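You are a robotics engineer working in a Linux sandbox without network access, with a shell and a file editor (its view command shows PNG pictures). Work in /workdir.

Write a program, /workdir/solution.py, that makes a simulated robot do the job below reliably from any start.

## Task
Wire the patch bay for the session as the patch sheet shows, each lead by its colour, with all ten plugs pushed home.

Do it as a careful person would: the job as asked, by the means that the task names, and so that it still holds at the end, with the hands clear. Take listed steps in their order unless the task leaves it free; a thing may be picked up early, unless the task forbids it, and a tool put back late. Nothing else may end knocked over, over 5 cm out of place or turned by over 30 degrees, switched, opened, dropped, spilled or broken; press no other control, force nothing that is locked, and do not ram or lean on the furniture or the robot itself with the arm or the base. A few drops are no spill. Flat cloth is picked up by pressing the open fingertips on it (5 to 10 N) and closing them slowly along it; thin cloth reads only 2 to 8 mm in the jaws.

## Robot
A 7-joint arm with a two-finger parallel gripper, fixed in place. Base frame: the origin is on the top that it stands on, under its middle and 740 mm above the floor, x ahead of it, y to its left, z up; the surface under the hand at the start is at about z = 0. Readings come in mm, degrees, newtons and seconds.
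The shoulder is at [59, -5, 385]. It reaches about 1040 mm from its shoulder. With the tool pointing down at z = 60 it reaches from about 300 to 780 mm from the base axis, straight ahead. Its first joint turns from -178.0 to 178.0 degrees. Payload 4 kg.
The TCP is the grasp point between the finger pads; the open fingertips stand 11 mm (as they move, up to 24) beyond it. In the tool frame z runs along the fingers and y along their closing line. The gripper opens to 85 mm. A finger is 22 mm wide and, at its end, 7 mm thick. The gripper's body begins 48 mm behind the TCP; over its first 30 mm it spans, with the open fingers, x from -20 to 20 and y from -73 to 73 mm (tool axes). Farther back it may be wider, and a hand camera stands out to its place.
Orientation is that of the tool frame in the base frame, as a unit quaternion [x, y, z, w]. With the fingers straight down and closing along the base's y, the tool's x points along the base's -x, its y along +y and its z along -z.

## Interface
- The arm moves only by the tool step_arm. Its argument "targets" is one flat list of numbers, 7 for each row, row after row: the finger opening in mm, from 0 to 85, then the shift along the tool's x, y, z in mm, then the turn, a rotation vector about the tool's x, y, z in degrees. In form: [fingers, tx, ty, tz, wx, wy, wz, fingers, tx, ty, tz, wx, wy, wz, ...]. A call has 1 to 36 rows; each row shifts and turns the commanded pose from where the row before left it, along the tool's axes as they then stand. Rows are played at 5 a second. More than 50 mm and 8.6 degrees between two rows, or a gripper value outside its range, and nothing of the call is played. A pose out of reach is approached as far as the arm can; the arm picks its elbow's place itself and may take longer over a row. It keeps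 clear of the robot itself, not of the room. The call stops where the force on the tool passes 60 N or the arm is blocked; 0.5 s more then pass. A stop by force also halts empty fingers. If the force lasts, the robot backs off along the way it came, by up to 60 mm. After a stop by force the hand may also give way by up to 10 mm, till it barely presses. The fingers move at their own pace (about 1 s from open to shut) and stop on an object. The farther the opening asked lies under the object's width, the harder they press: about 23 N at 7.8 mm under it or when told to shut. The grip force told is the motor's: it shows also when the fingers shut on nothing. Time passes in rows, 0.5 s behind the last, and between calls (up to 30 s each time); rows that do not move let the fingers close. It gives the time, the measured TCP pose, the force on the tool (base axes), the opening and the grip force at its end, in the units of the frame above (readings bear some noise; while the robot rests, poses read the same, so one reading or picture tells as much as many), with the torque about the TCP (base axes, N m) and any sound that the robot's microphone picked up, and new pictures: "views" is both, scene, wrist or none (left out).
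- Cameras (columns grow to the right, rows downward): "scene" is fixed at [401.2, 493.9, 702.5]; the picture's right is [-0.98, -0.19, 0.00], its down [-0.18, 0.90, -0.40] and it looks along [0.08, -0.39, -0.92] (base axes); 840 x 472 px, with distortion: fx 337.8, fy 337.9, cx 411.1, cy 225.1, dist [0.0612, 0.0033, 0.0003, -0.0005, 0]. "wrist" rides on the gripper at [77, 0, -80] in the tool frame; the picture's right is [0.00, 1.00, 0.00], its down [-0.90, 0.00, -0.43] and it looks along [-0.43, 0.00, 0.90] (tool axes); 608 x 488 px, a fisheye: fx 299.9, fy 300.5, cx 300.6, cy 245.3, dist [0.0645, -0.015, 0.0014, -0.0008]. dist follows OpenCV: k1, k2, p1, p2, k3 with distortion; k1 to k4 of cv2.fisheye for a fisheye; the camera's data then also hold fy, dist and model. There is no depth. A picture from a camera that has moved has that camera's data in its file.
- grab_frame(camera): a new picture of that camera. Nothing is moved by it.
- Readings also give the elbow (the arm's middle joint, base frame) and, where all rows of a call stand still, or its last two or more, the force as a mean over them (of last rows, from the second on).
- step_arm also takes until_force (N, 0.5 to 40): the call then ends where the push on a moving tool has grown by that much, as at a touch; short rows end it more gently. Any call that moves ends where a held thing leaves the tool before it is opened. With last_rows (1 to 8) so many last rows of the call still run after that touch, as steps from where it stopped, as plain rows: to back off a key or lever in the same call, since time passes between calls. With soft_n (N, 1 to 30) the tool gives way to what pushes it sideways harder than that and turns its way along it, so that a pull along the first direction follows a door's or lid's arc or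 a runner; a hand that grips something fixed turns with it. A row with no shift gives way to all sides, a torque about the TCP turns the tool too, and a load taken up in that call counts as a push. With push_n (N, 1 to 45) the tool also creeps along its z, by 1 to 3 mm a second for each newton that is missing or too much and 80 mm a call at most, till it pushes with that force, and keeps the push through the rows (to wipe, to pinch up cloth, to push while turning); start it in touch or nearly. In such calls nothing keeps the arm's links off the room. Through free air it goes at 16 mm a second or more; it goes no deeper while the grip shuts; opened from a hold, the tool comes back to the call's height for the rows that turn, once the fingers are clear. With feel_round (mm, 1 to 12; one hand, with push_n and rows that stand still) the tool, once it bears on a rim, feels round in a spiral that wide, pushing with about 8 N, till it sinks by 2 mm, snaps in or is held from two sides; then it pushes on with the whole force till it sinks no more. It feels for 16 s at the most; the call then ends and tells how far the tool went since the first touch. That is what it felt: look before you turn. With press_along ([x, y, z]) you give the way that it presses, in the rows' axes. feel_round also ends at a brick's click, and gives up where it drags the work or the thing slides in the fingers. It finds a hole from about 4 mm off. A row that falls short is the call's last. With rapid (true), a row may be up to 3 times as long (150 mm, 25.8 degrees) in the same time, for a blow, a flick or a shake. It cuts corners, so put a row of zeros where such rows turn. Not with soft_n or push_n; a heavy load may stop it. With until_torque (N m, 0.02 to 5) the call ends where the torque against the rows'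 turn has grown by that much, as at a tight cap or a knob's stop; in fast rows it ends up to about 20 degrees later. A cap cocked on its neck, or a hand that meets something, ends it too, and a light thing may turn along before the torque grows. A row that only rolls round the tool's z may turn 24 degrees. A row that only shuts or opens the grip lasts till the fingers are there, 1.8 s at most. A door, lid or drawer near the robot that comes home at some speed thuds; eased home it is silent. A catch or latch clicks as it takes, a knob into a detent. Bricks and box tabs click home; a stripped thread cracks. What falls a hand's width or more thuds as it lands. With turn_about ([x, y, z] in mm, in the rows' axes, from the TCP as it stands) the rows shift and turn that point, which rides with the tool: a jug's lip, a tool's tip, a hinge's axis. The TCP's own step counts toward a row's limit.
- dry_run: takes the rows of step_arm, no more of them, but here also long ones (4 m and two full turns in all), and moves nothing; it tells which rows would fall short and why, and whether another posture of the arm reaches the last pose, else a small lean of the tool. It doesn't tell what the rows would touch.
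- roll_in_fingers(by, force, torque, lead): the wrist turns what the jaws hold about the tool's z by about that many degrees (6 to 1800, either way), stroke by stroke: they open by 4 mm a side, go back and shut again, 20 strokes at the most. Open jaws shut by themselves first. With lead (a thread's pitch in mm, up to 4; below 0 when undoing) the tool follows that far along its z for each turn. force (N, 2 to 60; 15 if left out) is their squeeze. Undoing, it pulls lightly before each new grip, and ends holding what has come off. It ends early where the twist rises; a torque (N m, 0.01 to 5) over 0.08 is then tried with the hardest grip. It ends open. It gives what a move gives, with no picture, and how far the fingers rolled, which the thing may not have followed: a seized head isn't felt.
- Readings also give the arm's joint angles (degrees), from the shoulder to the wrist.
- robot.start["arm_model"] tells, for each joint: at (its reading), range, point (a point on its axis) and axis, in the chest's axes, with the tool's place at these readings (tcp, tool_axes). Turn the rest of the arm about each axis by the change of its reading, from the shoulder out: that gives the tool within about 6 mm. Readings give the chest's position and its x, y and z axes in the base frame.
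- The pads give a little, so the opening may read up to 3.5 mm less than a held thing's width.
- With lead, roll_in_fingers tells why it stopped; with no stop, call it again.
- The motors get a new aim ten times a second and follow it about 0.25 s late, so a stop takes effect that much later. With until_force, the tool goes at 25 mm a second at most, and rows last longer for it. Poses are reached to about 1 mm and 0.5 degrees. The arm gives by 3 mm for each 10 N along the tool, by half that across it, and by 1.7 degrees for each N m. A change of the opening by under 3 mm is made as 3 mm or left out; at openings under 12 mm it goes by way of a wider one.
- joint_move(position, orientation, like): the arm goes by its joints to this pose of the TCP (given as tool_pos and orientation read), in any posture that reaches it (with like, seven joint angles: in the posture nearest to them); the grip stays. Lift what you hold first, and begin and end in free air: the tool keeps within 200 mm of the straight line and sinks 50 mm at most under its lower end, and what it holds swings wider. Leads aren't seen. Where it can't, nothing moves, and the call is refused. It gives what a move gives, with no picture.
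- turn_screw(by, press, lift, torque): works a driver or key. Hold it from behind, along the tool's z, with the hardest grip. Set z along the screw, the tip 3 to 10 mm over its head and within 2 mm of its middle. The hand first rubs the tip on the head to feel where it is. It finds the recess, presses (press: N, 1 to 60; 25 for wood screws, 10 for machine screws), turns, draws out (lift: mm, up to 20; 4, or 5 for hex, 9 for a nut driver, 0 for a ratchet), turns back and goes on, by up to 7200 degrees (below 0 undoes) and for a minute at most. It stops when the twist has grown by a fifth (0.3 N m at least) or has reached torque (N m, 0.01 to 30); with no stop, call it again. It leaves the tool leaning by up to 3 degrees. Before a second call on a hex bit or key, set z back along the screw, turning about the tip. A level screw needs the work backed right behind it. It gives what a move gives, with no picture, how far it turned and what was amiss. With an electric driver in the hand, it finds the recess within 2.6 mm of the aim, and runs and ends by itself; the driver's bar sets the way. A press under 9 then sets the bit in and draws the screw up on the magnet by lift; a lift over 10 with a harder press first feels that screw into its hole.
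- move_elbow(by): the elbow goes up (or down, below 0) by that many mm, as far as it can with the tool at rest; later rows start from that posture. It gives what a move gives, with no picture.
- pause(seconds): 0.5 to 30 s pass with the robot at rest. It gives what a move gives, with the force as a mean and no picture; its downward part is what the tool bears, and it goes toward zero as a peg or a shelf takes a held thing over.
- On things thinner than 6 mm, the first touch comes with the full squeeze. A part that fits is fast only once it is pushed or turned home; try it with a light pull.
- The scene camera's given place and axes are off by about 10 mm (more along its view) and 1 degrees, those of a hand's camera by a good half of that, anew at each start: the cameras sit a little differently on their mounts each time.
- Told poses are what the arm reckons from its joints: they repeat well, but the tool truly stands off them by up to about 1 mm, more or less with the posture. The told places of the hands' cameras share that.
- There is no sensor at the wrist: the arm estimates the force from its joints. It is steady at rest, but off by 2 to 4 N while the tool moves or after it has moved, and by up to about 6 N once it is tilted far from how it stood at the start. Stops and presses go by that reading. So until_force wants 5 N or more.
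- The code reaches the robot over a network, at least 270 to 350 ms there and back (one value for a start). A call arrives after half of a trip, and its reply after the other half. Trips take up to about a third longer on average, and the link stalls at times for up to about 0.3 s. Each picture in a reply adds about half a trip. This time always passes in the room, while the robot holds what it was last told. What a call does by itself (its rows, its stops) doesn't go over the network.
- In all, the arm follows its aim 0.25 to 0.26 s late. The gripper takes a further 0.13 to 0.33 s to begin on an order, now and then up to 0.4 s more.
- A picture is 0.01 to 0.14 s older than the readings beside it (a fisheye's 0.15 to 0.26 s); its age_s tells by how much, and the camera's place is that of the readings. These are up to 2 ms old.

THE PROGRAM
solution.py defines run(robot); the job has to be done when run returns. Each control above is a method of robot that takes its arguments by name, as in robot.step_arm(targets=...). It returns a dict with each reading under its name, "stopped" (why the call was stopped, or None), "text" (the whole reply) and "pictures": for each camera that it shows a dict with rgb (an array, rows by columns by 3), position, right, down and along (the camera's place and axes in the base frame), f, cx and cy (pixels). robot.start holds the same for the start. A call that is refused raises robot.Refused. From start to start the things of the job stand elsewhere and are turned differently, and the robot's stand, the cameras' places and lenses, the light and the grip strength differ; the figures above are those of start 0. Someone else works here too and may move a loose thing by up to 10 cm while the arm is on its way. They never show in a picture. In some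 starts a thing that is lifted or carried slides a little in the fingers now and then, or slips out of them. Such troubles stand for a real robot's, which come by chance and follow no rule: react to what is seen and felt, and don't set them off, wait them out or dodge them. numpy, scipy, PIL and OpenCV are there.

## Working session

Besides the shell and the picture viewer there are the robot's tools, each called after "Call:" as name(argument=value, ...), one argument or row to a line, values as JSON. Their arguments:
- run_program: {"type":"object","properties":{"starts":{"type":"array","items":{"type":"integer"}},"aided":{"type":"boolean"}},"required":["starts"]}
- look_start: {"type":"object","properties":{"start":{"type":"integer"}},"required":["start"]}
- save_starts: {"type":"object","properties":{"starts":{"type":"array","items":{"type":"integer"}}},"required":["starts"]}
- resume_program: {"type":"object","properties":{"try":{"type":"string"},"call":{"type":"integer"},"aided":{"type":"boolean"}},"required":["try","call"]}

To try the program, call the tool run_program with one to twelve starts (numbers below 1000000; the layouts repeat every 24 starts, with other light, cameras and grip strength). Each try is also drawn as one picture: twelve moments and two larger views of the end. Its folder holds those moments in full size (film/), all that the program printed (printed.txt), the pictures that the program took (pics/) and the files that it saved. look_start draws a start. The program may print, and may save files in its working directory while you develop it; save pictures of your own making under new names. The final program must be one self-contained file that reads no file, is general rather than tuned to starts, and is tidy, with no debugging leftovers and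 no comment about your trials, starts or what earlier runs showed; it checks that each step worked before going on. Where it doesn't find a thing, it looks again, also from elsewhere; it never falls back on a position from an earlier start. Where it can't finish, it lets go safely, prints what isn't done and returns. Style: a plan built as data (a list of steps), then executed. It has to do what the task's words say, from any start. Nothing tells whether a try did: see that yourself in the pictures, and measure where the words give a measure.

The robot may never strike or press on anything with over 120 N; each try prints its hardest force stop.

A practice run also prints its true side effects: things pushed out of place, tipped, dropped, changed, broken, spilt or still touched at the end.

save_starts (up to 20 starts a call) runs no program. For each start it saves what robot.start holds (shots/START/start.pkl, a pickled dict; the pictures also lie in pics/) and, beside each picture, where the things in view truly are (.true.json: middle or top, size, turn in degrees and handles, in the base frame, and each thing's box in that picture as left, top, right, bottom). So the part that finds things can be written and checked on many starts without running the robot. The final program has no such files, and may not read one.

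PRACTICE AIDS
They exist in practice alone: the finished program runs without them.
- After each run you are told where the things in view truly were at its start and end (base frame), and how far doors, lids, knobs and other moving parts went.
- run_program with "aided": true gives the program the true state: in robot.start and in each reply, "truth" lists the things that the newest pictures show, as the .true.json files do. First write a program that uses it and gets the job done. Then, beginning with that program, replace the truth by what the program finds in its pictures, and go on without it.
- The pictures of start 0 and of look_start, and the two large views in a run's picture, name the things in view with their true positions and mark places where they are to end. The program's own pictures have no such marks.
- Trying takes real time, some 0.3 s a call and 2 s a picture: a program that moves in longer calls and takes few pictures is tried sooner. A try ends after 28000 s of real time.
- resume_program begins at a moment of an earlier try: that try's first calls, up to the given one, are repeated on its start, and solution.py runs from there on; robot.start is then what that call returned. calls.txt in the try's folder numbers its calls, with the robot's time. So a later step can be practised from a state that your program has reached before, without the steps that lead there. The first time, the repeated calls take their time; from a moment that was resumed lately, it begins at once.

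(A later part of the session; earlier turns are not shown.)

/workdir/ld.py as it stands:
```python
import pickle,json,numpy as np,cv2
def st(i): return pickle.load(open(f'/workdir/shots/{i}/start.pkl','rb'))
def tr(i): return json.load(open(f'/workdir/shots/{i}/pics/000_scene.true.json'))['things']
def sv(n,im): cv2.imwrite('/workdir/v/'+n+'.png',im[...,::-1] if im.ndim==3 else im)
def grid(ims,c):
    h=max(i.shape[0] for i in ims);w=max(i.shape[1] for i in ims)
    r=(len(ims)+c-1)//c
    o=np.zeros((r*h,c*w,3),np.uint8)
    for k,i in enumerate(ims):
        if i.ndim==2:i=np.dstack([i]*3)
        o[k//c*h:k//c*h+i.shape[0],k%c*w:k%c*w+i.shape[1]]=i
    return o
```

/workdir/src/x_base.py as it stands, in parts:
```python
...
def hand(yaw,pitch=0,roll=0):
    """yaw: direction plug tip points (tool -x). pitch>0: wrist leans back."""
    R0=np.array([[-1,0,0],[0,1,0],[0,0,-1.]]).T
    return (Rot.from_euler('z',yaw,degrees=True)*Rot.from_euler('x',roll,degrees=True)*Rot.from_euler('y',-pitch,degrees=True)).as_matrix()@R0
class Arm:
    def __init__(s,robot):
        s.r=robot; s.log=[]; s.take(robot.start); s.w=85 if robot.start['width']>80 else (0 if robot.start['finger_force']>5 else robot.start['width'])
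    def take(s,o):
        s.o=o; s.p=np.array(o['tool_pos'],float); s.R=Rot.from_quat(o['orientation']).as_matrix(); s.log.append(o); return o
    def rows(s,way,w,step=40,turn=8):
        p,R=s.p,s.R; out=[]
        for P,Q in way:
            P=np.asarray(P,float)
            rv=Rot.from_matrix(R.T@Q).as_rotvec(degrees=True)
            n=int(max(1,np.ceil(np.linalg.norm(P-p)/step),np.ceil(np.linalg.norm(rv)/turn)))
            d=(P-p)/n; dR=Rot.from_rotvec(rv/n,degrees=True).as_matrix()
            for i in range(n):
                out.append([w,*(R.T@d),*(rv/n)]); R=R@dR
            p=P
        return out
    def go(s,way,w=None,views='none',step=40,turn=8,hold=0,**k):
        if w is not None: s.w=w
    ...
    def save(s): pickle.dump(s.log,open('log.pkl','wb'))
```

View /workdir/v/a.png

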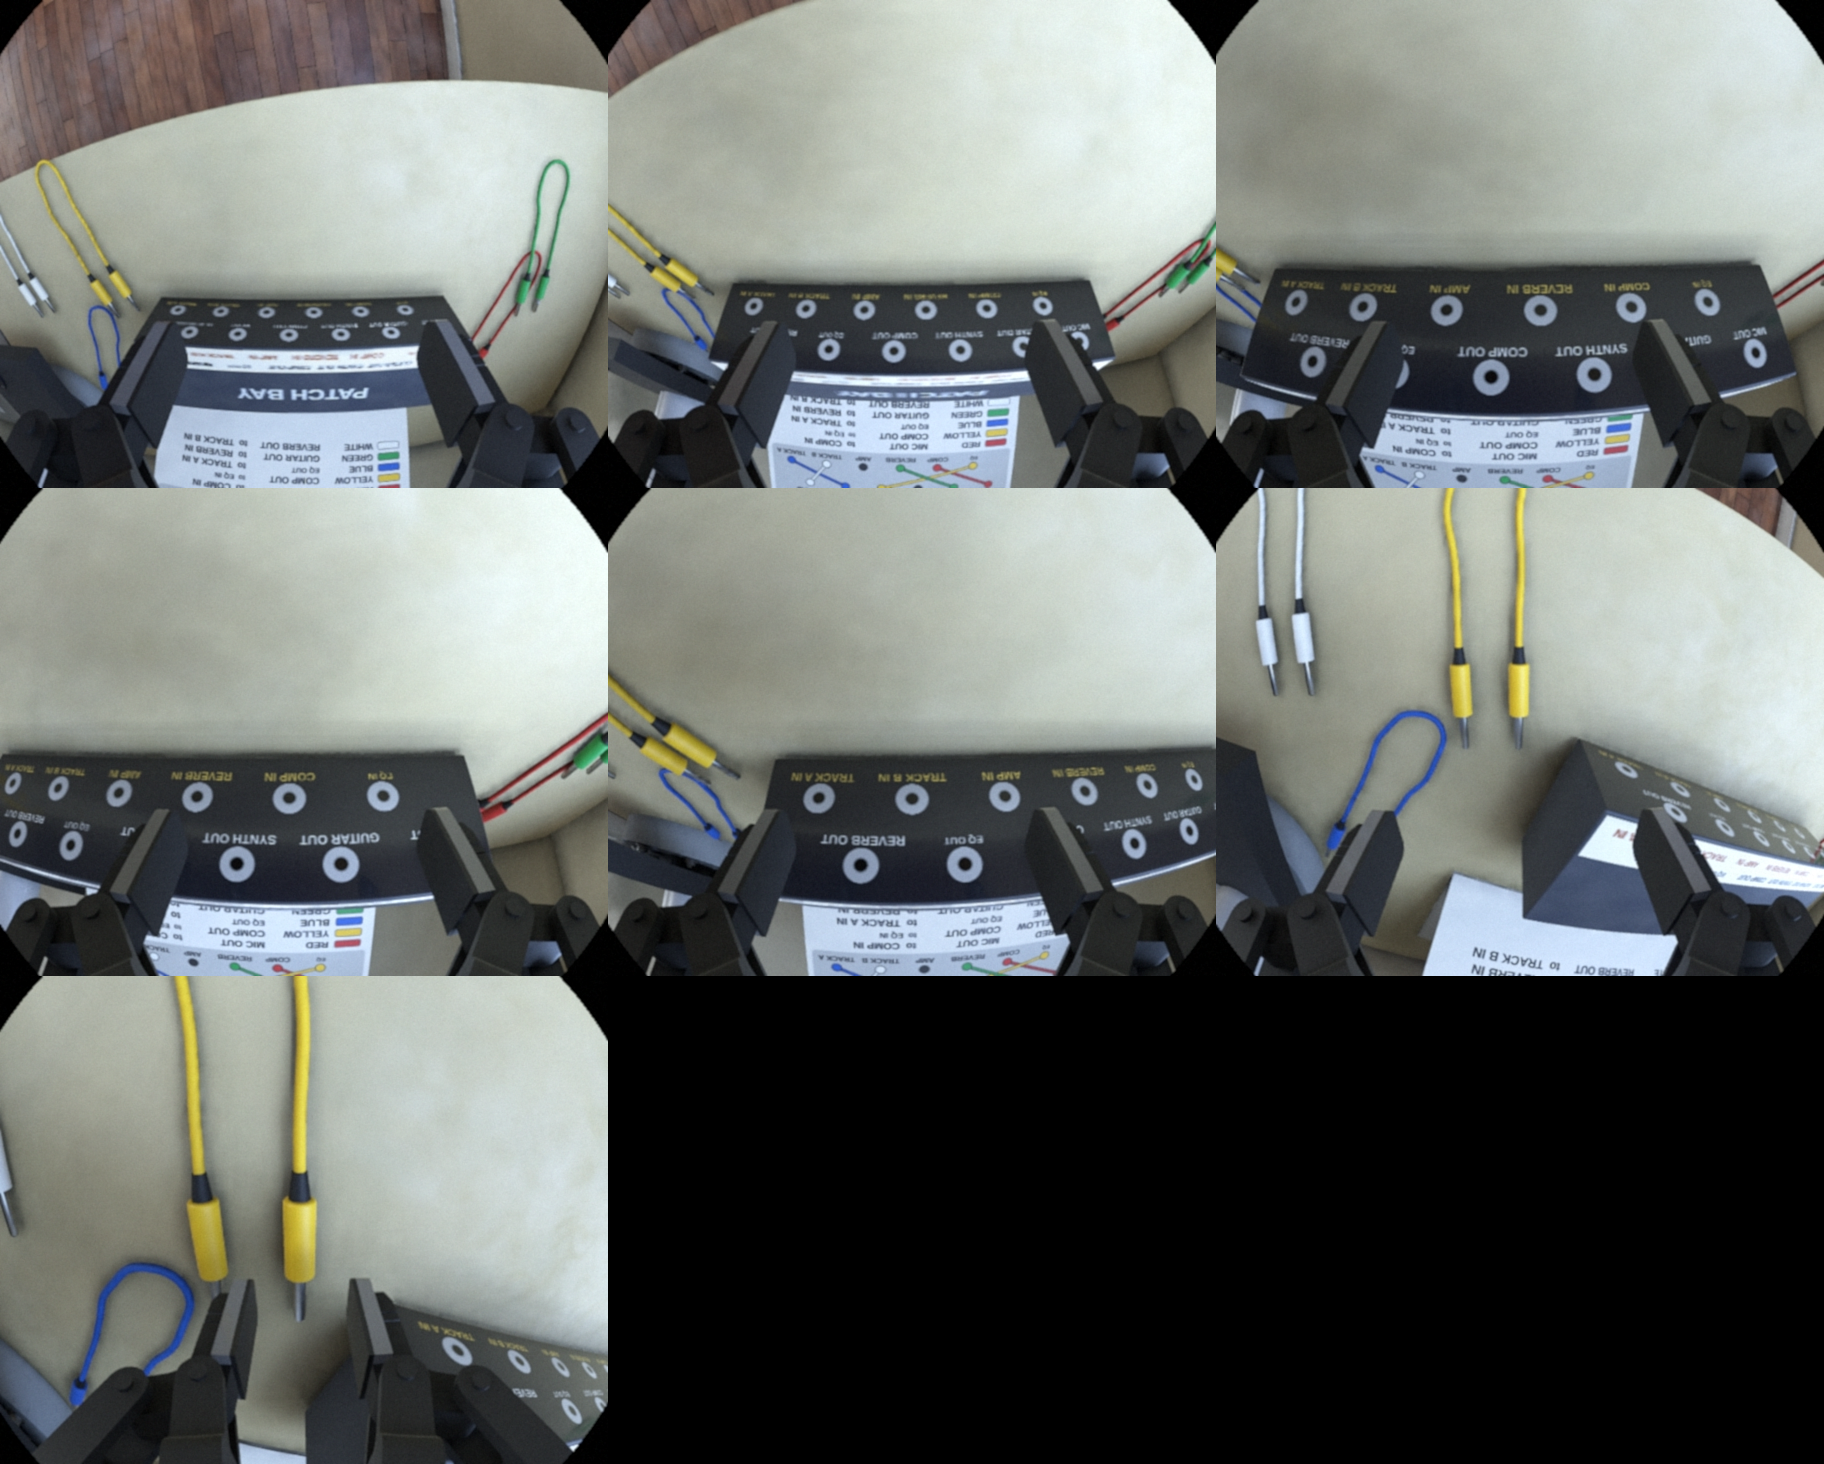

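```bash
cd /workdir; cat > cam.py <<'E'
import numpy as np,cv2
from scipy.spatial.transform import Rotation as Rot
def axes(c): 
    M=np.array([c['right'],c['down'],c['along']],float).T
    u,_,v=np.linalg.svd(M); return u@v
def proj(c,P,cal=np.zeros(6)):
    R=axes(c); p=np.array(c['position'])+R@cal[:3]; R=R@Rot.from_rotvec(cal[3:6],degrees=True).as_matrix()
    q=(np.asarray(P,float)-p)@R
    k=c['dist']
    if c['model']=='fisheye':
        r=np.hypot(q[...,0],q[...,1])+1e-9; t=np.arctan2(r,q[...,2]); s=t*(1+k[0]*t**2+k[1]*t**4+k[2]*t**6+k[3]*t**8)/r
        x,y=q[...,0]*s,q[...,1]*s
    else:
        a,b=q[...,0]/q[...,2],q[...,1]/q[...,2]; r2=a*a+b*b; g=1+k[0]*r2+k[1]*r2**2+k[4]*r2**3
        x=a*g+2*k[2]*a*b+k[3]*(r2+2*a*a); y=b*g+k[2]*(r2+2*b*b)+2*k[3]*a*b
    return np.stack([c['f']*x+c['cx'],c['fy']*y+c['cy']],-1)
def rect(c,o,u,v,w,h,s=1,cal=np.zeros(6)):
    X,Y=np.meshgrid((np.arange(int(w*s))+.5)/s-w/2,(np.arange(int(h*s))+.5)/s-h/2)
    P=np.array(o)+X[...,None]*np.array(u)+Y[...,None]*np.array(v)
    q=proj(c,P,cal).astype(np.float32)
    return cv2.remap(c['rgb'],q[...,0],q[...,1],cv2.INTER_CUBIC)
E
cat > t1.py <<'E'
from ld import *; from cam import *
from scipy.optimize import least_squares
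L=pickle.load(open('runs/004_start0/log.pkl','rb'))
W=[o['pictures']['wrist'] for o in L[1:] if 'wrist' in o['pictures']]
c=np.array([537,167,0.]); yaw=172+90
f=np.array([np.cos(np.radians(yaw)),np.sin(np.radians(yaw)),0]); l=np.array([-f[1],f[0],0]); z=np.array([0,0,1.])
face=c-60*f
ims=[rect(w,face+46*z,-l,-z,400,110,3) for w in W[:6]]
sv('a',grid(ims[:5],1))
obs=[]
for k,im in enumerate(ims):
    g=im.mean(2).astype(np.float32)
    yy,xx=np.mgrid[-33:34,-33:34]/3; r=np.hypot(xx,yy); T=cv2.GaussianBlur(((r>3.6)&(r<9)).astype(np.float32),(0,0),1.5)
    m=cv2.matchTemplate(g,T,cv2.TM_CCOEFF_NORMED)
    pk=(m==cv2.dilate(m,np.ones((31,31))))&(m>0.75)
    for y,x in zip(*np.nonzero(pk)):
        dx=(m[y,x-1]-m[y,x+1])/(2*(m[y,x-1]+m[y,x+1]-2*m[y,x]));dy=(m[y-1,x]-m[y+1,x])/(2*(m[y-1,x]+m[y+1,x]-2*m[y,x]))
        u=(x+dx+33.5)/3-200; v=46-((y+dy+33.5)/3-55)
        obs.append((k,u,v,m[y,x],proj(W[k],face-l*u+z*v)))
for o in sorted(obs,key=lambda o:o[1]): 
    if o[0]in(1,2):print(o[0],np.round(o[1:4],2))
us=[]
idx=[]
for o in obs:
    for j,(u,v) in enumerate(us):
        if abs(u-o[1])<12: idx.append(j);break
    else: us.append(o[1:3]); idx.append(len(us)-1)
def res(x):
    cal=x[:6]; P=x[6:].reshape(-1,3)
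    return np.concatenate([proj(W[o[0]],face-l*P[j,0]+z*P[j,1]+f*P[j,2],cal)-o[4] for o,j in zip(obs,idx)]+[cal[:3]/5*.3,cal[3:]/.5*.3])
r=least_squares(res,np.r_[np.zeros(6),np.array([[u,v,0] for u,v in us]).ravel()],loss='soft_l1',f_scale=.5)
print(r.x[:6].round(2),np.sqrt(np.mean(r.fun**2))); P=r.x[6:].reshape(-1,3); print(P[np.argsort(P[:,0])].round(1))
cal=r.x[:6]
d=np.array([np.cos(np.radians(-76)),np.sin(np.radians(-76)),0]);n=np.cross(d,z)
sv('b',grid([rect(W[k],[304,272,7],d,n,120,40,10,cal) for k in (5,6)],1))
for o in L:
  if 'wrist' in o['pictures']:
    w=o['pictures']['wrist'];R=Rot.from_quat(o['orientation']).as_matrix()
    print((R.T@(w['position']-o['tool_pos'])).round(2),Rot.from_matrix(R.T@axes(w)).as_euler('zyx',degrees=True).round(2),w['age_s'])
E
python3 t1.py
```

```text
2 [-136.1    39.03    0.78]
1 [-133.22   38.73    0.85]
2 [-75.55  39.38   0.78]
1 [-74.42  39.15   0.87]
2 [-45.46  81.28   0.76]
1 [-45.13  80.03   0.85]
1 [-15.79  39.48   0.88]
2 [-15.21  39.74   0.79]
1 [13.25 80.32  0.86]
2 [14.59 81.52  0.77]
1 [42.49 39.88  0.87]
2 [44.58 40.13  0.81]
1 [71.42 80.67  0.86]
1 [100.5   40.39   0.88]
2 [103.88  40.52   0.81]
2 [133.44  82.05   0.81]
1 [158.27  40.71   0.88]
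2 [163.1   40.92   0.84]
[ 0.97 -3.3  17.02 -0.3  -0.26  0.54] 0.1532952237491322
[[-126.    33.4    0.8]
 [ -98.    72.1    1.2]
 [ -95.7   42.1  -20.9]
 [ -70.1   33.2    1. ]
 [ -42.    72.     0.9]
 [ -14.    33.     1. ]
 [  13.9   71.9    0.9]
 [  41.9   33.     0.9]
 [  69.9   71.8    0.8]
 [  97.8   32.8    1.1]
 [ 125.9   71.7    0.8]
 [ 153.9   32.7    1. ]
 [ 208.4  169.3  -54.3]]
[ 76.9   0.1 -81. ] [ 89.92 -25.52  -0.09] 0.204
[ 76.51   0.12 -81.02] [ 9.000e+01 -2.543e+01  2.000e-02] 0.205
[ 76.29   0.15 -80.62] [ 8.992e+01 -2.547e+01 -7.000e-02] 0.206
[ 7.641e+01 -5.000e-02 -8.060e+01] [ 8.993e+01 -2.541e+01 -3.000e-02] 0.204
[ 76.2   -0.11 -80.44] [ 8.991e+01 -2.549e+01 -8.000e-02] 0.235
[ 76.13  -0.13 -80.51] [ 89.87 -25.44  -0.12] 0.225
[ 76.68  -0.22 -80.95] [ 89.89 -25.48  -0.12] 0.206
[ 76.98  -0.09 -80.94] [ 8.989e+01 -2.551e+01  1.000e-02] 0.221
[ 7.696e+01  1.000e-02 -8.114e+01] [ 89.89 -25.5   -0.  ] 0.211
```

View /workdir/v/a.png

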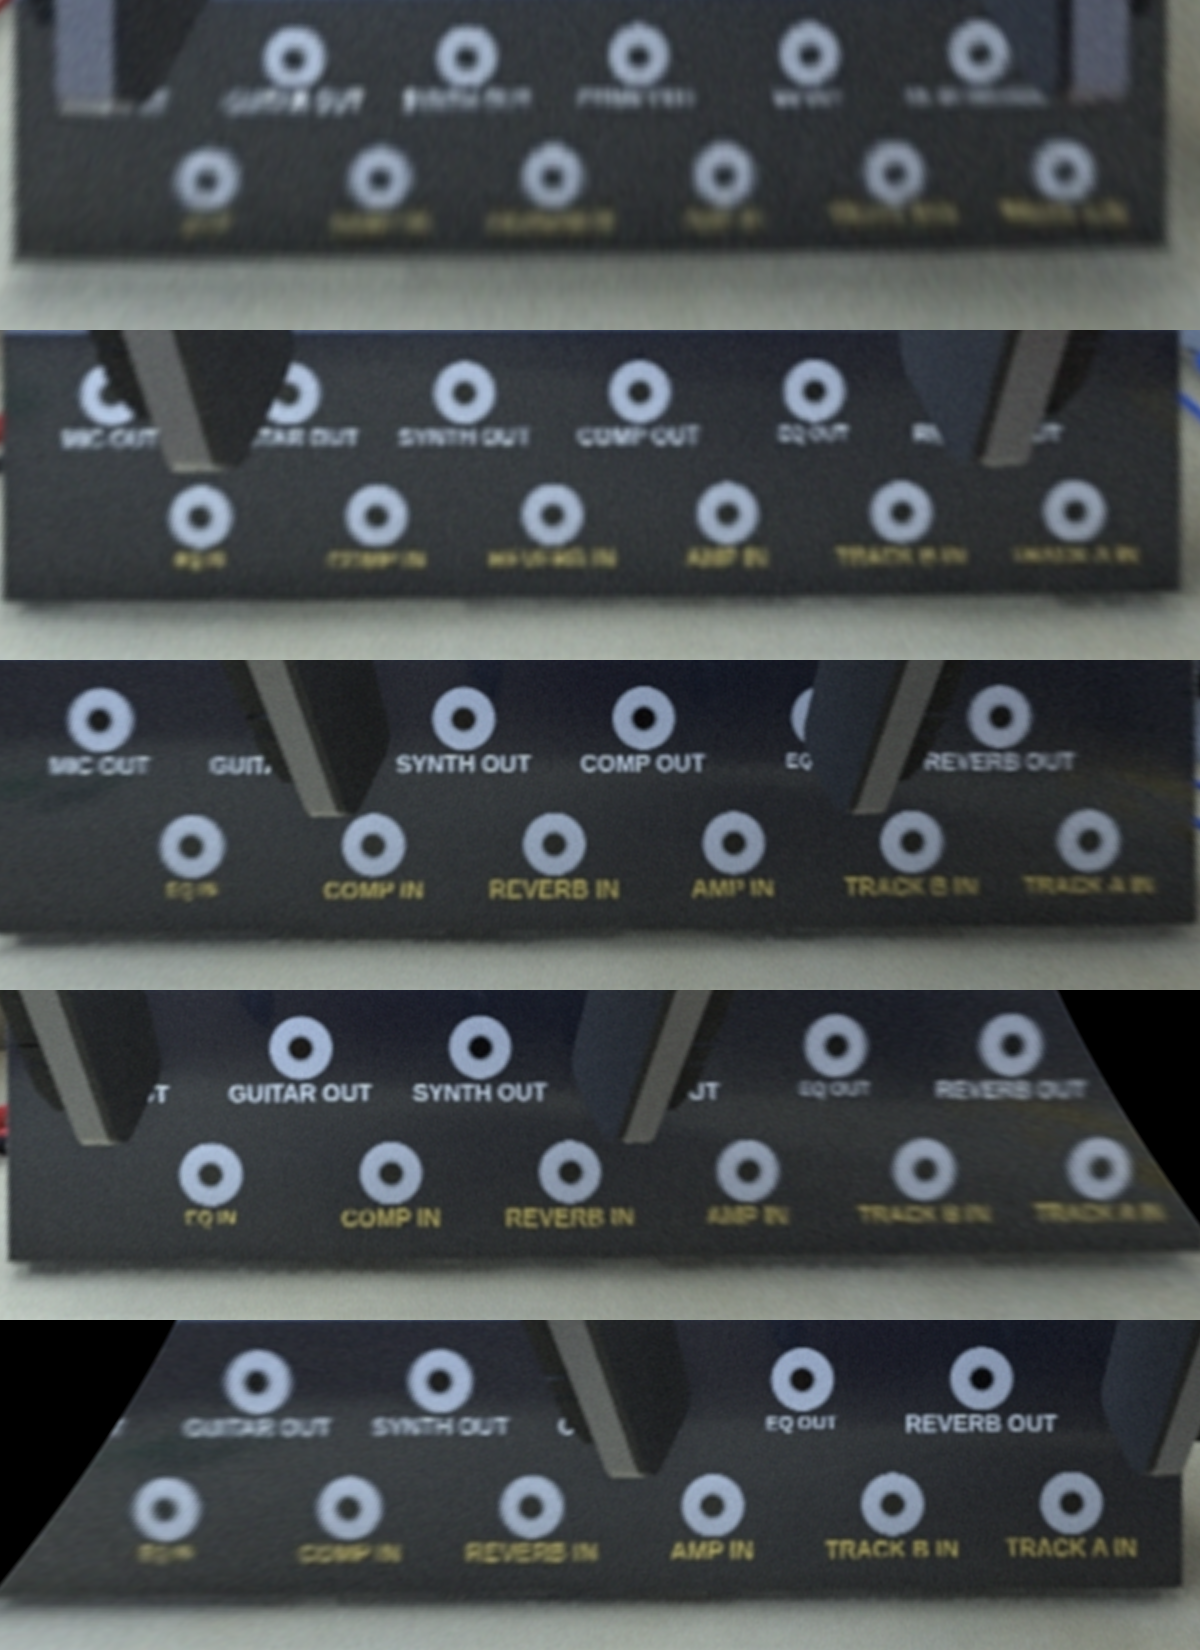

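View /workdir/v/b.png

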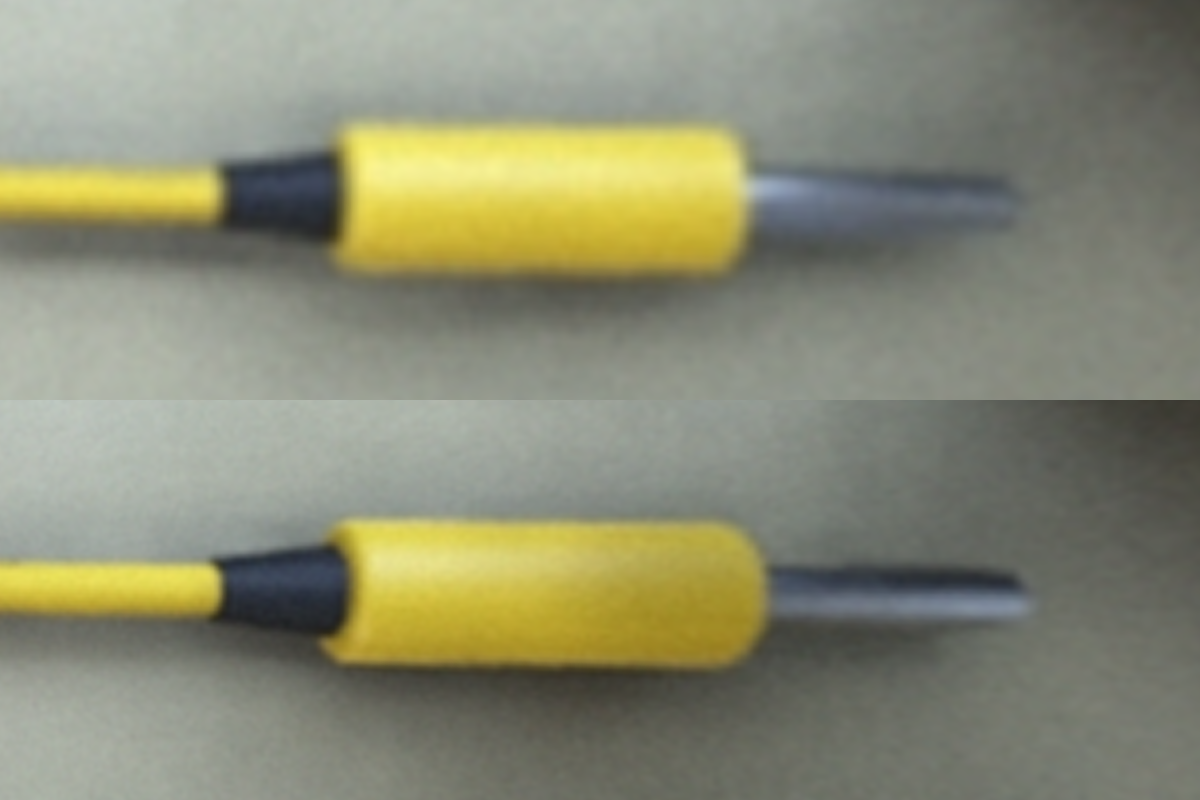

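```bash
cd /workdir; cat > src/x2.py <<'E'
def show(o,col):
    print('   ',[(t['name'],t['centre'],t.get('yaw'),t.get('tilt')) for t in o['truth'] if t['name'] in (col+' plug','patch bay')])
def run(robot):
    a=Arm(robot)
    c=np.array([537,167,0.]); yaw=172+90
    f=np.array([np.cos(np.radians(yaw)),np.sin(np.radians(yaw)),0]); l=np.array([-f[1],f[0],0]); z=np.array([0,0,1.])
    face=c-59*f
    t=time.time()
    a.go([([400,350,60],hand(-76))],w=14,hold=3,views='wrist')
    a.go([([400,350,30],hand(-76))],hold=3)
    for zz in (26,25,24,23,22,21):
        a.go([([400,350,zz],hand(-76))],hold=2)
    d=np.array([np.cos(np.radians(-76)),np.sin(np.radians(-76)),0])
    g=np.array([304,272,0.])-d*12
    a.go([([400,350,70],hand(-76)),(g+70*z,hand(-76))],w=32,hold=1)
    a.go([(g+25*z,hand(-76))],step=10,hold=2,views='wrist')
    o=a.go([],w=0,hold=3,views='wrist'); print(o['text'])
    o=a.go([(g+100*z,hand(-76))],step=15,hold=2,views='both');show(o,'yellow')
    s=face+126*l+33*z
    h=s-52*f+18*z
    o=a.go([(g+100*z-50*f,hand(-76)),(h-40*f+50*z,hand(yaw)),(h-10*f,hand(yaw))],step=20,hold=2,views='both');show(o,'yellow')
    o=a.go([(h-2*f,hand(yaw))],hold=2,views='wrist')
    for k in range(0,38,3):
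        o=a.go([(h+k*f,hand(yaw))],hold=2,views='wrist' if k in (9,30,36) else 'none')
        print(k,'along',round((a.p-h)@f,1),'F',round(np.dot(o['mean force'],f),1),[k for k in o if k not in a.log[1]],o.get('sound'))
        if np.linalg.norm(o['wrist_force'])>30: break
    o=a.go([],hold=2,views='both');show(o,'yellow')
    o=a.go([],w=28,hold=3)
    o=a.go([(a.p+100*z-30*f,a.R)],hold=2,views='both');show(o,'yellow')
    print(time.time()-t)
    a.save()
E
cat src/x_base.py src/x2.py > solution.py; cat > sh.py <<'E'
import sys,glob
from ld import *
d=sorted(glob.glob('/workdir/runs/%s*'%sys.argv[1]))[-1]
fs=sorted(glob.glob(d+'/pics/*%s.png'%(sys.argv[2] if len(sys.argv)>2 else '')))
if len(sys.argv)>3:
    a,b=map(int,sys.argv[3].split(':')); fs=[f for f in fs if a<=int(f.split('/')[-1].split('_')[0])<=b]
ims=[]
sc=float(sys.argv[4]) if len(sys.argv)>4 else 1
for f in fs:
    im=cv2.resize(cv2.imread(f)[...,::-1].copy(),None,fx=sc,fy=sc,interpolation=cv2.INTER_AREA); cv2.putText(im,f.split('/')[-1].split('_')[0],(3,16),0,.6,(255,0,255),2); ims.append(im)
print(d,len(ims)); sv('a',grid(ims,max(1,min(len(ims),1850//max(i.shape[1] for i in ims)))))
E
```

```text
(no output)
```

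Call:
run_program(
  starts=[0],
  aided=true,
)

```text
start 0: the program ran to its end; ended at 56 s after 30 calls; force stops 0; side effects: none; picture: runs/005_start0/film.png
truly, at the start (base frame, mm): red patch lead middle [849.0, 168.0, 3.0]; red plug middle [812.0, 49.0, 7.0], turned 153.0 degrees; red plug middle [775.0, 68.0, 7.0], turned 153.0 degrees; yellow patch lead middle [255.0, 387.0, 3.0]; yellow plug middle [304.0, 272.0, 7.0], turned -166.0 degrees; yellow plug middle [263.0, 262.0, 7.0], turned -166.0 degrees; blue patch lead middle [209.0, 173.0, 3.0]; blue plug middle [179.0, 52.0, 7.0], turned 156.0 degrees; blue plug middle [141.0, 69.0, 7.0], turned 156.0 degrees; green patch lead middle [892.0, 296.0, 4.0]; green plug middle [906.0, 172.0, 7.0], turned 177.0 degrees; green plug middle [867.0, 174.0, 8.0], turned 178.0 degrees; white patch lead middle [83.0, 395.0, 3.0]; white plug middle [127.0, 279.0, 7.0], turned -169.0 degrees; white plug middle [86.0, 271.0, 7.0], turned -169.0 degrees; patch bay middle [537.0, 167.0, 46.0], turned 172.0 degrees
truly, at the end (base frame, mm): red patch lead middle [849.0, 168.0, 3.0]; red plug middle [812.0, 49.0, 7.0], turned 153.0 degrees; red plug middle [775.0, 68.0, 7.0], turned 153.0 degrees; yellow patch lead middle [662.0, 369.0, 10.0]; yellow plug middle [674.0, 215.0, 31.0], turned 169.0 degrees; yellow plug middle [506.0, 371.0, 7.0], turned 103.0 degrees; blue patch lead middle [209.0, 173.0, 3.0]; blue plug middle [179.0, 52.0, 7.0], turned 156.0 degrees; blue plug middle [141.0, 69.0, 7.0], turned 156.0 degrees; green patch lead middle [892.0, 296.0, 4.0]; green plug middle [906.0, 172.0, 7.0], turned 177.0 degrees; green plug middle [867.0, 174.0, 8.0], turned 178.0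 degrees; white patch lead middle [83.0, 395.0, 3.0]; white plug middle [127.0, 279.0, 7.0], turned -169.0 degrees; white plug middle [86.0, 271.0, 7.0], turned -169.0 degrees; patch bay middle [534.0, 156.0, 46.0], turned 169.0 degrees
-0.1  2.5  0. ] [ 0.   0.5 -0.5] F [0.7, 4.1, -3.0] w 13.6 22.9 t 33.6 [18.9, 71.6, -10.1, 49.7, 10.6, 59.2, 54.9]
3 along 0.6 F -4.2 [] None
go [676.4 253.4  51. ] err [-0.3 -1.  -1.2] [ 0.2 -0.4  0.2] F [-0.3, 4.5, -2.1] w 13.6 22.7 t 35.0 [18.9, 71.7, -9.6, 49.5, 10.8, 59.9, 54.4]
6 along 7.1 F -3.8 [] None
go [676.  250.5  51. ] err [-0.3  1.2 -0.8] [-0.2  0.2  0. ] F [0.1, 6.2, -5.0] w 13.6 23.0 t 36.5 [18.5, 71.0, -9.8, 51.1, 10.8, 58.3, 54.6]
9 along 7.8 F -6.2 [] None
go [675.6 247.5  51. ] err [-0.5  2.9  0.4] [-0.3  0.5 -0.1] F [0.4, 9.8, -6.1] w 13.6 22.5 t 38.1 [18.2, 70.7, -10.0, 51.7, 10.8, 57.9, 54.9]
12 along 9.2 F -9.7 [] None
go [675.1 244.5  51. ] err [-0.2  5.1  0.1] [-0.1  0.4 -0.5] F [3.0, 14.8, -7.0] w 13.6 22.9 t 39.5 [18.2, 70.8, -10.0, 51.6, 10.8, 58.2, 55.2]
15 along 10.0 F -14.9 [] None
go [674.7 241.6  51. ] err [-0.   6.6  1.1] [ 0.3  0.4 -0.1] F [3.3, 22.3, -8.8] w 14.0 22.8 t 40.9 [17.9, 70.9, -10.1, 51.2, 10.7, 58.7, 55.3]
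18 along 11.4 F -22.4 [] None
go [674.3 238.6  51. ] err [ 1.1 -0.1  1. ] [-0.3  0.2  0.2] F [6.1, 22.7, -7.8] w 13.6 22.8 t 42.3 [17.3, 70.1, -9.8, 53.0, 11.0, 57.3, 55.2]
21 along 20.9 F -23.5 [] None
go [673.9 235.6  51. ] err [ 2.2 -3.9  1. ] [-0.4 -0.2  0.4] F [5.7, 18.5, -6.4] w 14.0 22.3 t 43.7 [17.0, 69.9, -9.6, 53.6, 11.2, 57.0, 55.1]
24 along 27.6 F -21.4 [] None
go [673.5 232.6  51. ] err [ 2.4 -0.9  1. ] [-0.1 -0.2  0.1] F [9.1, 18.2, -7.6] w 14.0 22.3 t 45.1 [16.9, 70.1, -9.7, 53.1, 11.1, 57.6, 55.6]
27 along 27.6 F -19.6 [] None
go [673.  229.7  51. ] err [2.7 0.4 1.1] [-0.5  0.  -0.1] F [12.4, 19.3, -7.0] w 14.0 22.8 t 46.6 [16.7, 69.6, -9.8, 54.3, 11.3, 56.4, 55.8]
30 along 29.2 F -20.9 [] None
go [672.6 226.7  51. ] err [ 2.4 -0.7  0.9] [-0.5  0.   0.2] F [16.5, 17.7, -7.8] w 14.0 23.2 t 48.2 [16.4, 69.4, -9.7, 54.9, 11.3, 56.1, 55.7]
33 along 33.4 F -20.1 [] None
go [672.2 223.7  51. ] err [2.1 0.3 1.1] [-0.1  0.2  0.1] F [19.1, 18.7, -8.5] w 14.0 22.3 t 49.6 [15.9, 69.4, -10.1, 55.0, 11.1, 56.3, 56.3]
36 along 35.4 F -21.0 [] None
    [('yellow plug', [673.0, 216.0, 33.0], 171.0, 88), ('yellow plug', [506.0, 371.0, 7.0], 104.0, 90), ('patch bay', [534.0, 156.0, 46.0], 169.0, 0)]
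go [679.1 253.8 151.6] err [ -9.4 -10.8  -4.1] [ 1.7 -1.1 -1.1] F [-1.0, 2.3, -1.4] w 27.6 0.0 t 55.7 [18.8, 63.8, -8.5, 48.3, 8.4, 70.5, 56.6]
    [('yellow plug', [674.0, 215.0, 31.0], 169.0, 91), ('yellow plug', [506.0, 371.0, 7.0], 103.0, 90), ('patch bay', [534.0, 156.0, 46.0], 169.0, 0)]
85.91579866409302
```

```bash
cd /workdir; head -32 runs/005*/printed.txt | cut -c1-260; python3 sh.py 005 wrist 1:100
```

```text
go [400 350  60] err [-0.1 -0.2  0.2] [-0.2  0.1  0.1] F [-0.2, 1.0, -1.5] w 13.6 0.0 t 3.3 [38.8, 52.9, -10.8, 98.1, 17.1, 30.4, 43.7]
go [400 350  30] err [0.  0.4 0.7] [ 0.4 -0.3  0.1] F [-1.2, 1.0, -0.6] w 13.6 0.1 t 5.1 [39.5, 56.6, -9.8, 97.0, 17.7, 28.3, 43.2]
go [400 350  26] err [ 0.4 -0.8 -0.9] [-0.2  0.1 -0.4] F [-0.3, 0.9, -0.2] w 13.6 0.1 t 6.5 [39.4, 57.0, -9.6, 97.8, 18.2, 26.4, 43.3]
go [400 350  25] err [0.1 0.3 0.2] [-0.2  0.1  0.1] F [-0.4, 1.5, -1.1] w 13.6 0.1 t 7.9 [39.6, 57.1, -9.5, 97.7, 18.0, 26.4, 42.9]
go [400 350  24] err [0.3 0.2 0.6] [ 0.2 -0.3  0. ] F [-0.6, 2.0, -0.4] w 13.6 0.0 t 9.4 [39.7, 57.4, -9.6, 96.9, 17.9, 27.6, 43.0]
go [400 350  23] err [0.1 0.2 1.5] [0.1 0.2 0.2] F [-0.7, 1.1, 2.8] w 13.6 0.3 t 10.8 [39.4, 57.3, -9.7, 97.3, 17.9, 26.9, 43.1]
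go [400 350  22] err [0.1 0.3 2.5] [-0.1  0.1 -0.1] F [-0.6, -0.3, 6.7] w 13.6 0.5 t 12.2 [39.6, 57.2, -9.6, 97.4, 18.1, 26.7, 43.0]
go [400 350  21] err [0.2 0.3 3.4] [-0.1  0.1 -0.1] F [-2.6, -0.6, 14.8] w 14.0 0.6 t 13.6 [39.6, 57.3, -9.6, 97.4, 18.1, 26.7, 43.1]
go [301.1 283.6  70. ] err [-0.8 -1.2 -6.8] [-0.2  0.1 -0.1] F [0.1, 1.9, -2.4] w 32.0 0.0 t 15.6 [45.1, 45.9, -6.0, 121.5, 19.2, 13.2, 36.1]
go [301.1 283.6  25. ] err [-0.6  0.1 -1.2] [-0.  -0.4 -0.1] F [0.3, -0.6, 0.7] w 32.0 0.1 t 17.7 [47.5, 52.0, -3.2, 120.3, 19.8, 8.4, 35.0]
clock: 19.8
tool_pos: [300.6, 284.3, 24.4]
orientation: [0.615, 0.789, -0.003, 0.001]
wrist_force: [1.0, 0.3, -0.3]
mean force: [0.77, -0.02, -0.03]
wrist_torque: [-0.02, 0.04, 0.04]
width: 13.6
finger_force: 22.4
joint angles: [47.1, 51.9, -3.6, 120.1, 19.8, 8.9, 35.1]
elbow: [288.9, 239.0, 645.0]
joints allow a turn about the tool's z of: [300.0, -190.0]
chest position: [-0.1, -0.1, 384.8]
chest axes: [[1.0, 0.0, 0.0], [0.0, 1.0, 0.0], [0.0, 0.0, 1.0]]
go [301.1 283.6 100. ] err [-0.1 -0.2 -0.5] [0.  0.  0.4] F [-0.2, 1.3, -1.3] w 13.6 22.3 t 22.4 [43.5, 40.6, -8.2, 120.9, 16.3, 19.5, 38.6]
    [('yellow plug', [304.0, 271.0, 82.0], -166.0, 90), ('yellow plug', [259.0, 261.0, 7.0], -168.0, 90), ('patch bay', [537.0, 167.0, 46.0], 172.0, 0)]
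go [678.6 269.3  51. ] err [0.3 1.5 0.6] [ 0.   0.  -0.3] F [-0.6, 2.1, -1.3] w 13.6 22.7 t 29.0 [20.2, 72.8, -9.8, 46.5, 10.6, 61.4, 54.1]
    [('yellow plug', [677.0, 258.0, 34.0], 172.0, 90), ('yellow plug', [504.0, 372.0, 7.0], 115.0, 90), ('patch bay', [537.0, 167.0, 46.0], 172.0, 0)]
go [677.5 261.4  51. ] err [0.2 0.1 0.2] [0.  0.  0.2] F [0.1, 0.7, -1.3] w 13.6 23.1 t 30.7 [19.5, 72.1, -9.7, 48.3, 10.6, 60.3, 54.0]
go [677.2 259.4  51. ] err [-0.3 -0.2 -0.3] [0.1 0.1 0.2] F [0.0, 0.9, -2.2] w 13.6 22.7 t 32.2 [19.2, 71.9, -9.8, 48.9, 10.6, 59.9, 54.2]
0 along 0.2 F -0.9 [] None
go [676.8 256.4  51. ] err [-0.1  2.5  0. ] [ 0.   0.5 -0.5] F [0.7, 4.1, -3.0] w 13.6 22.9 t 33.6 [18.9, 71.6, -10.1, 49.7, 10.6, 59.2, 54.9]
3 along 0.6 F -4.2 [] None
/workdir/runs/005_start0 11
```

View /workdir/v/a.png

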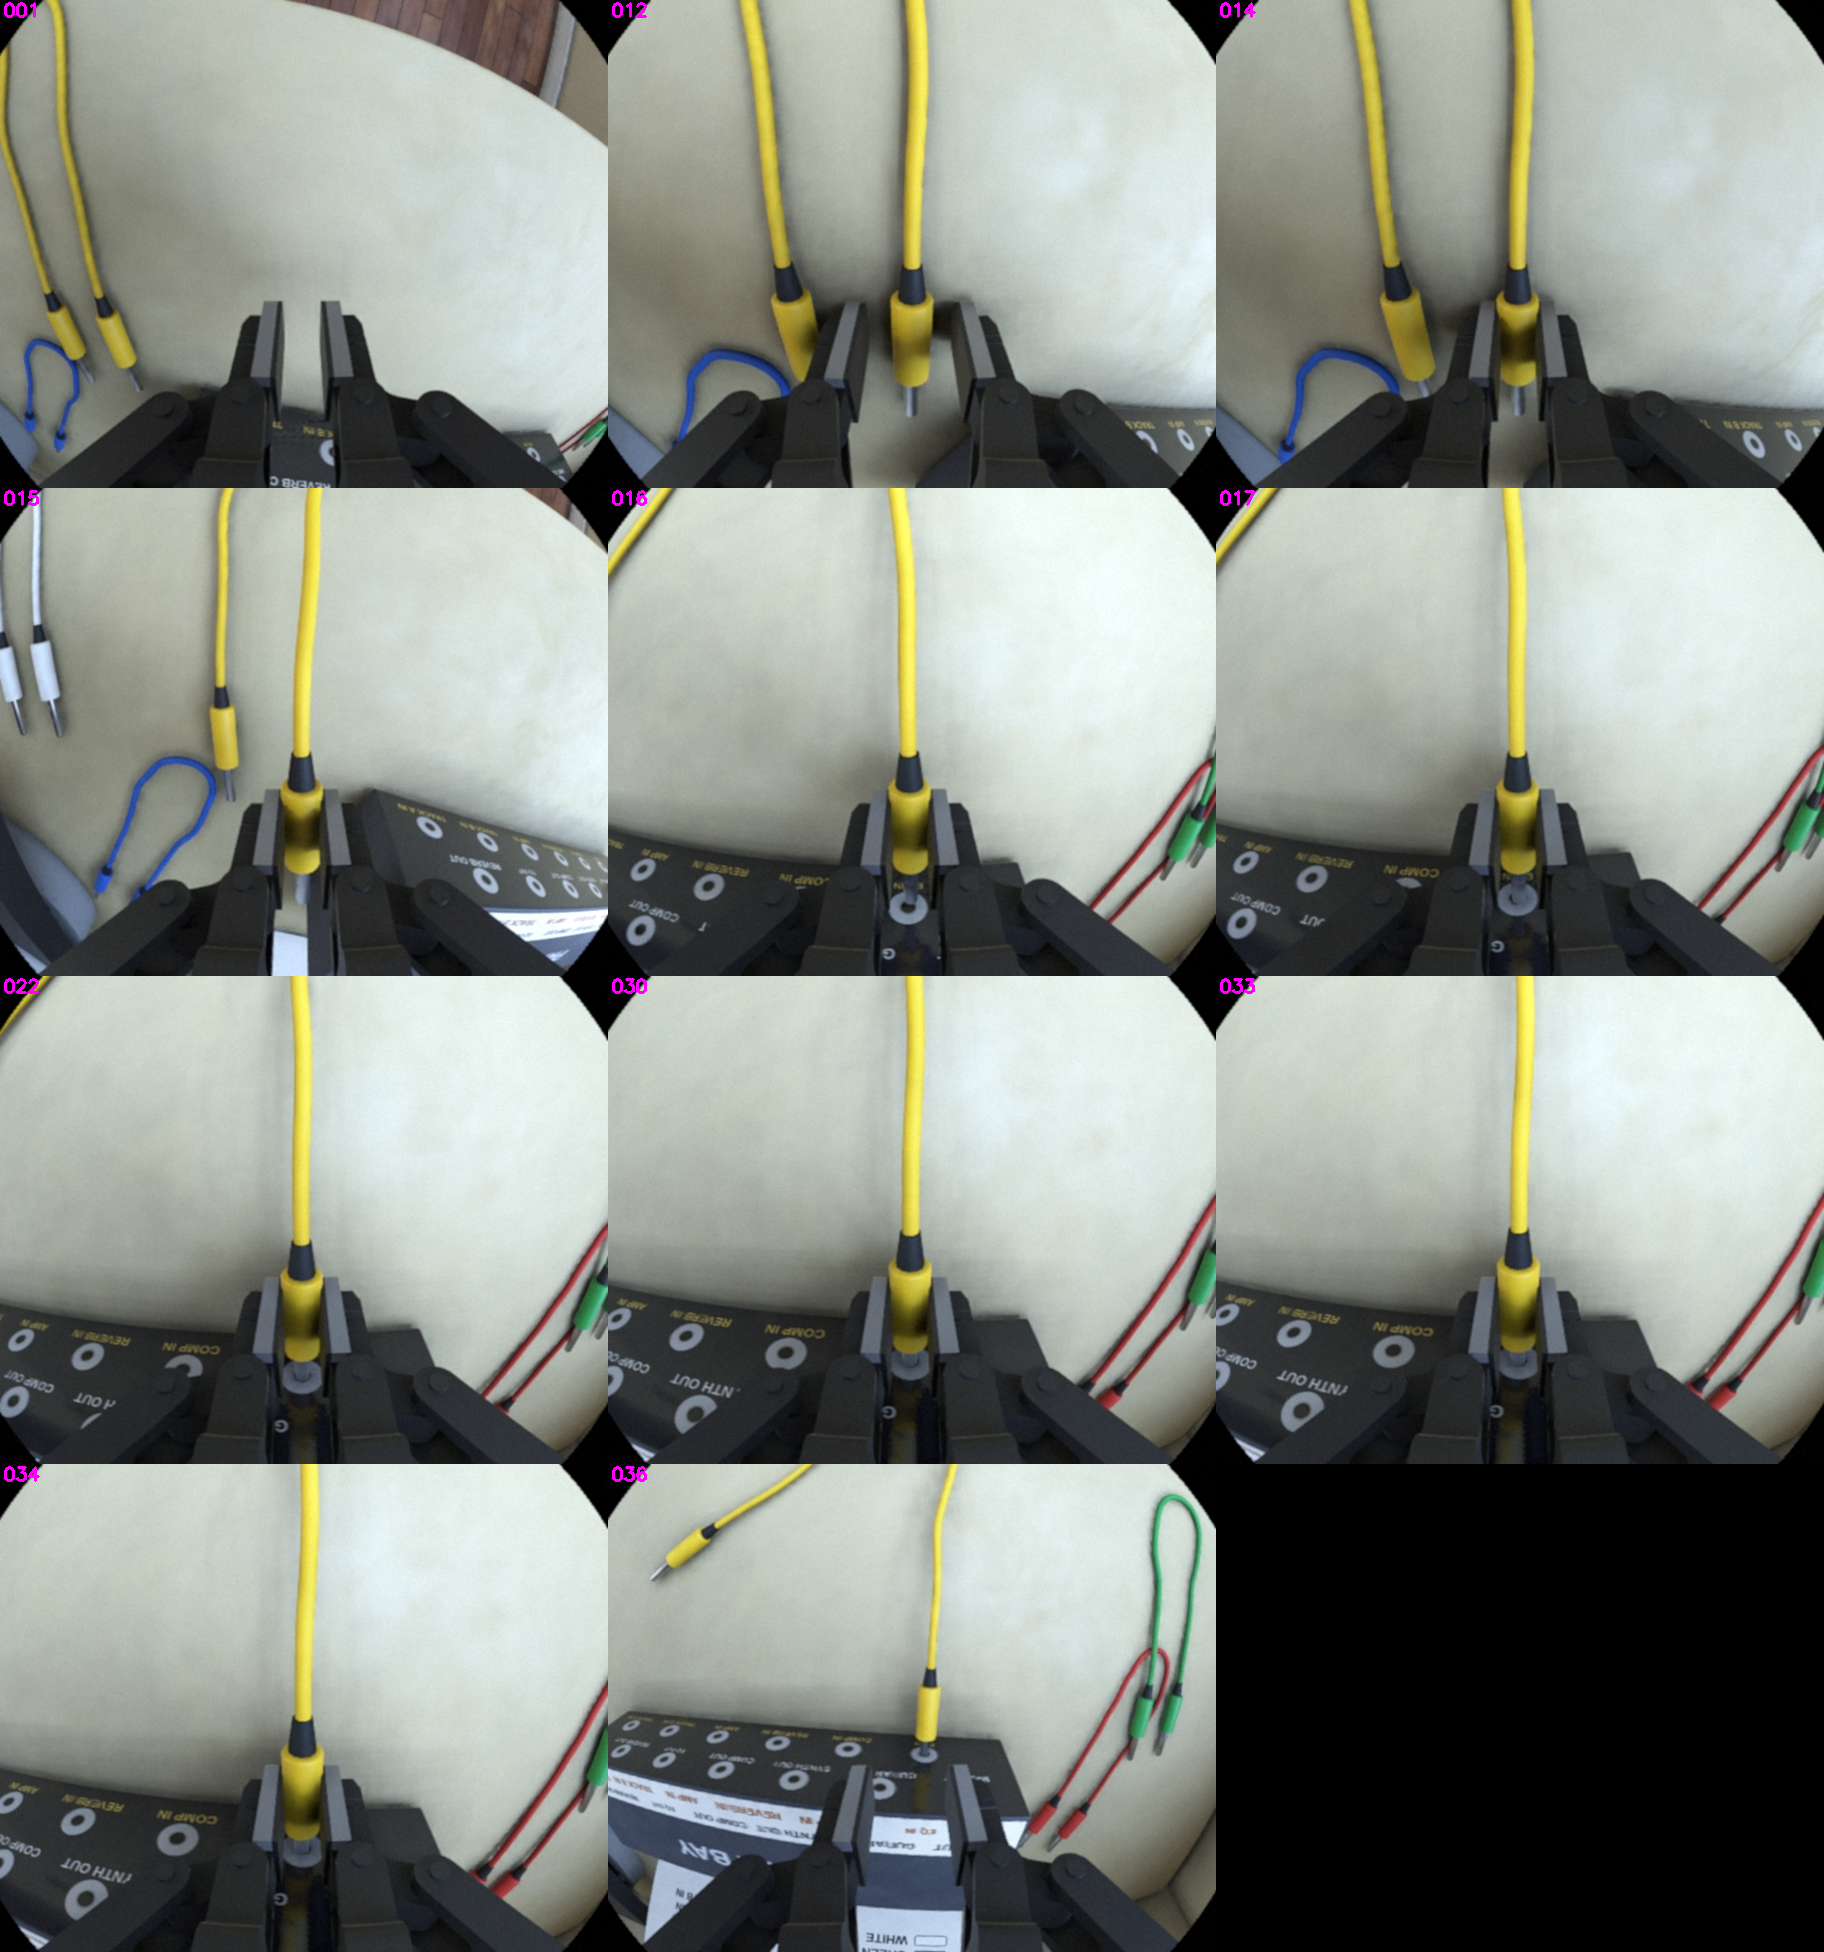

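```bash
cd /workdir; python3 - <<'E'
s=open('src/x_base.py').read()
s=s.replace("s.take(robot.start); s.w","s.take(robot.start); s.cp,s.cR=s.p,s.R; s.w")
s=s.replace("p,R=s.p,s.R; out=[]","p,R=s.cp,s.cR; out=[]").replace("            p=P\n        return out","            p=P\n        s.cp,s.cR=p,R\n        return out")
open('src/x_base.py','w').write(s)
E
cat > src/x2.py <<'E'
def show(o,col):
    print('   ',[(t['name'],t['centre'],t.get('yaw'),t.get('tilt')) for t in o['truth'] if t['name'] in (col+' plug','patch bay')])
def run(robot):
    a=Arm(robot)
    c=np.array([537,167,0.]); yaw=172+90
    f=np.array([np.cos(np.radians(yaw)),np.sin(np.radians(yaw)),0]); l=np.array([-f[1],f[0],0]); z=np.array([0,0,1.])
    B=np.array([f,l,z])
    face=c-59*f
    s=face+126*l+33*z
    h=s-52*f+17.3*z
    o=a.go([(h-6*f,hand(yaw))],hold=2)
    for k in range(-2,44,2):
        o=a.r.step_arm(targets=[float(x) for r in a.rows([(h+k*f,hand(yaw))],0)+[[0]*7]*2 for x in r],views='wrist' if k==40 else 'none'); a.take(o)
        print(k,(B@(a.p-h)).round(1),(B@Rot.from_matrix(a.R@hand(yaw).T).as_rotvec(degrees=True)).round(1),'F',(B@o['mean force']).round(1),'T',(B@o['wrist_torque']).round(2),{k:o[k] for k in o if k not in a.log[1]})
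        if np.linalg.norm(o['wrist_force'])>20: break
    o=a.go([],hold=2,views='both');show(o,'yellow')
    a.save()
E
cat src/x_base.py src/x2.py > solution.py
```

```text
(no output)
```

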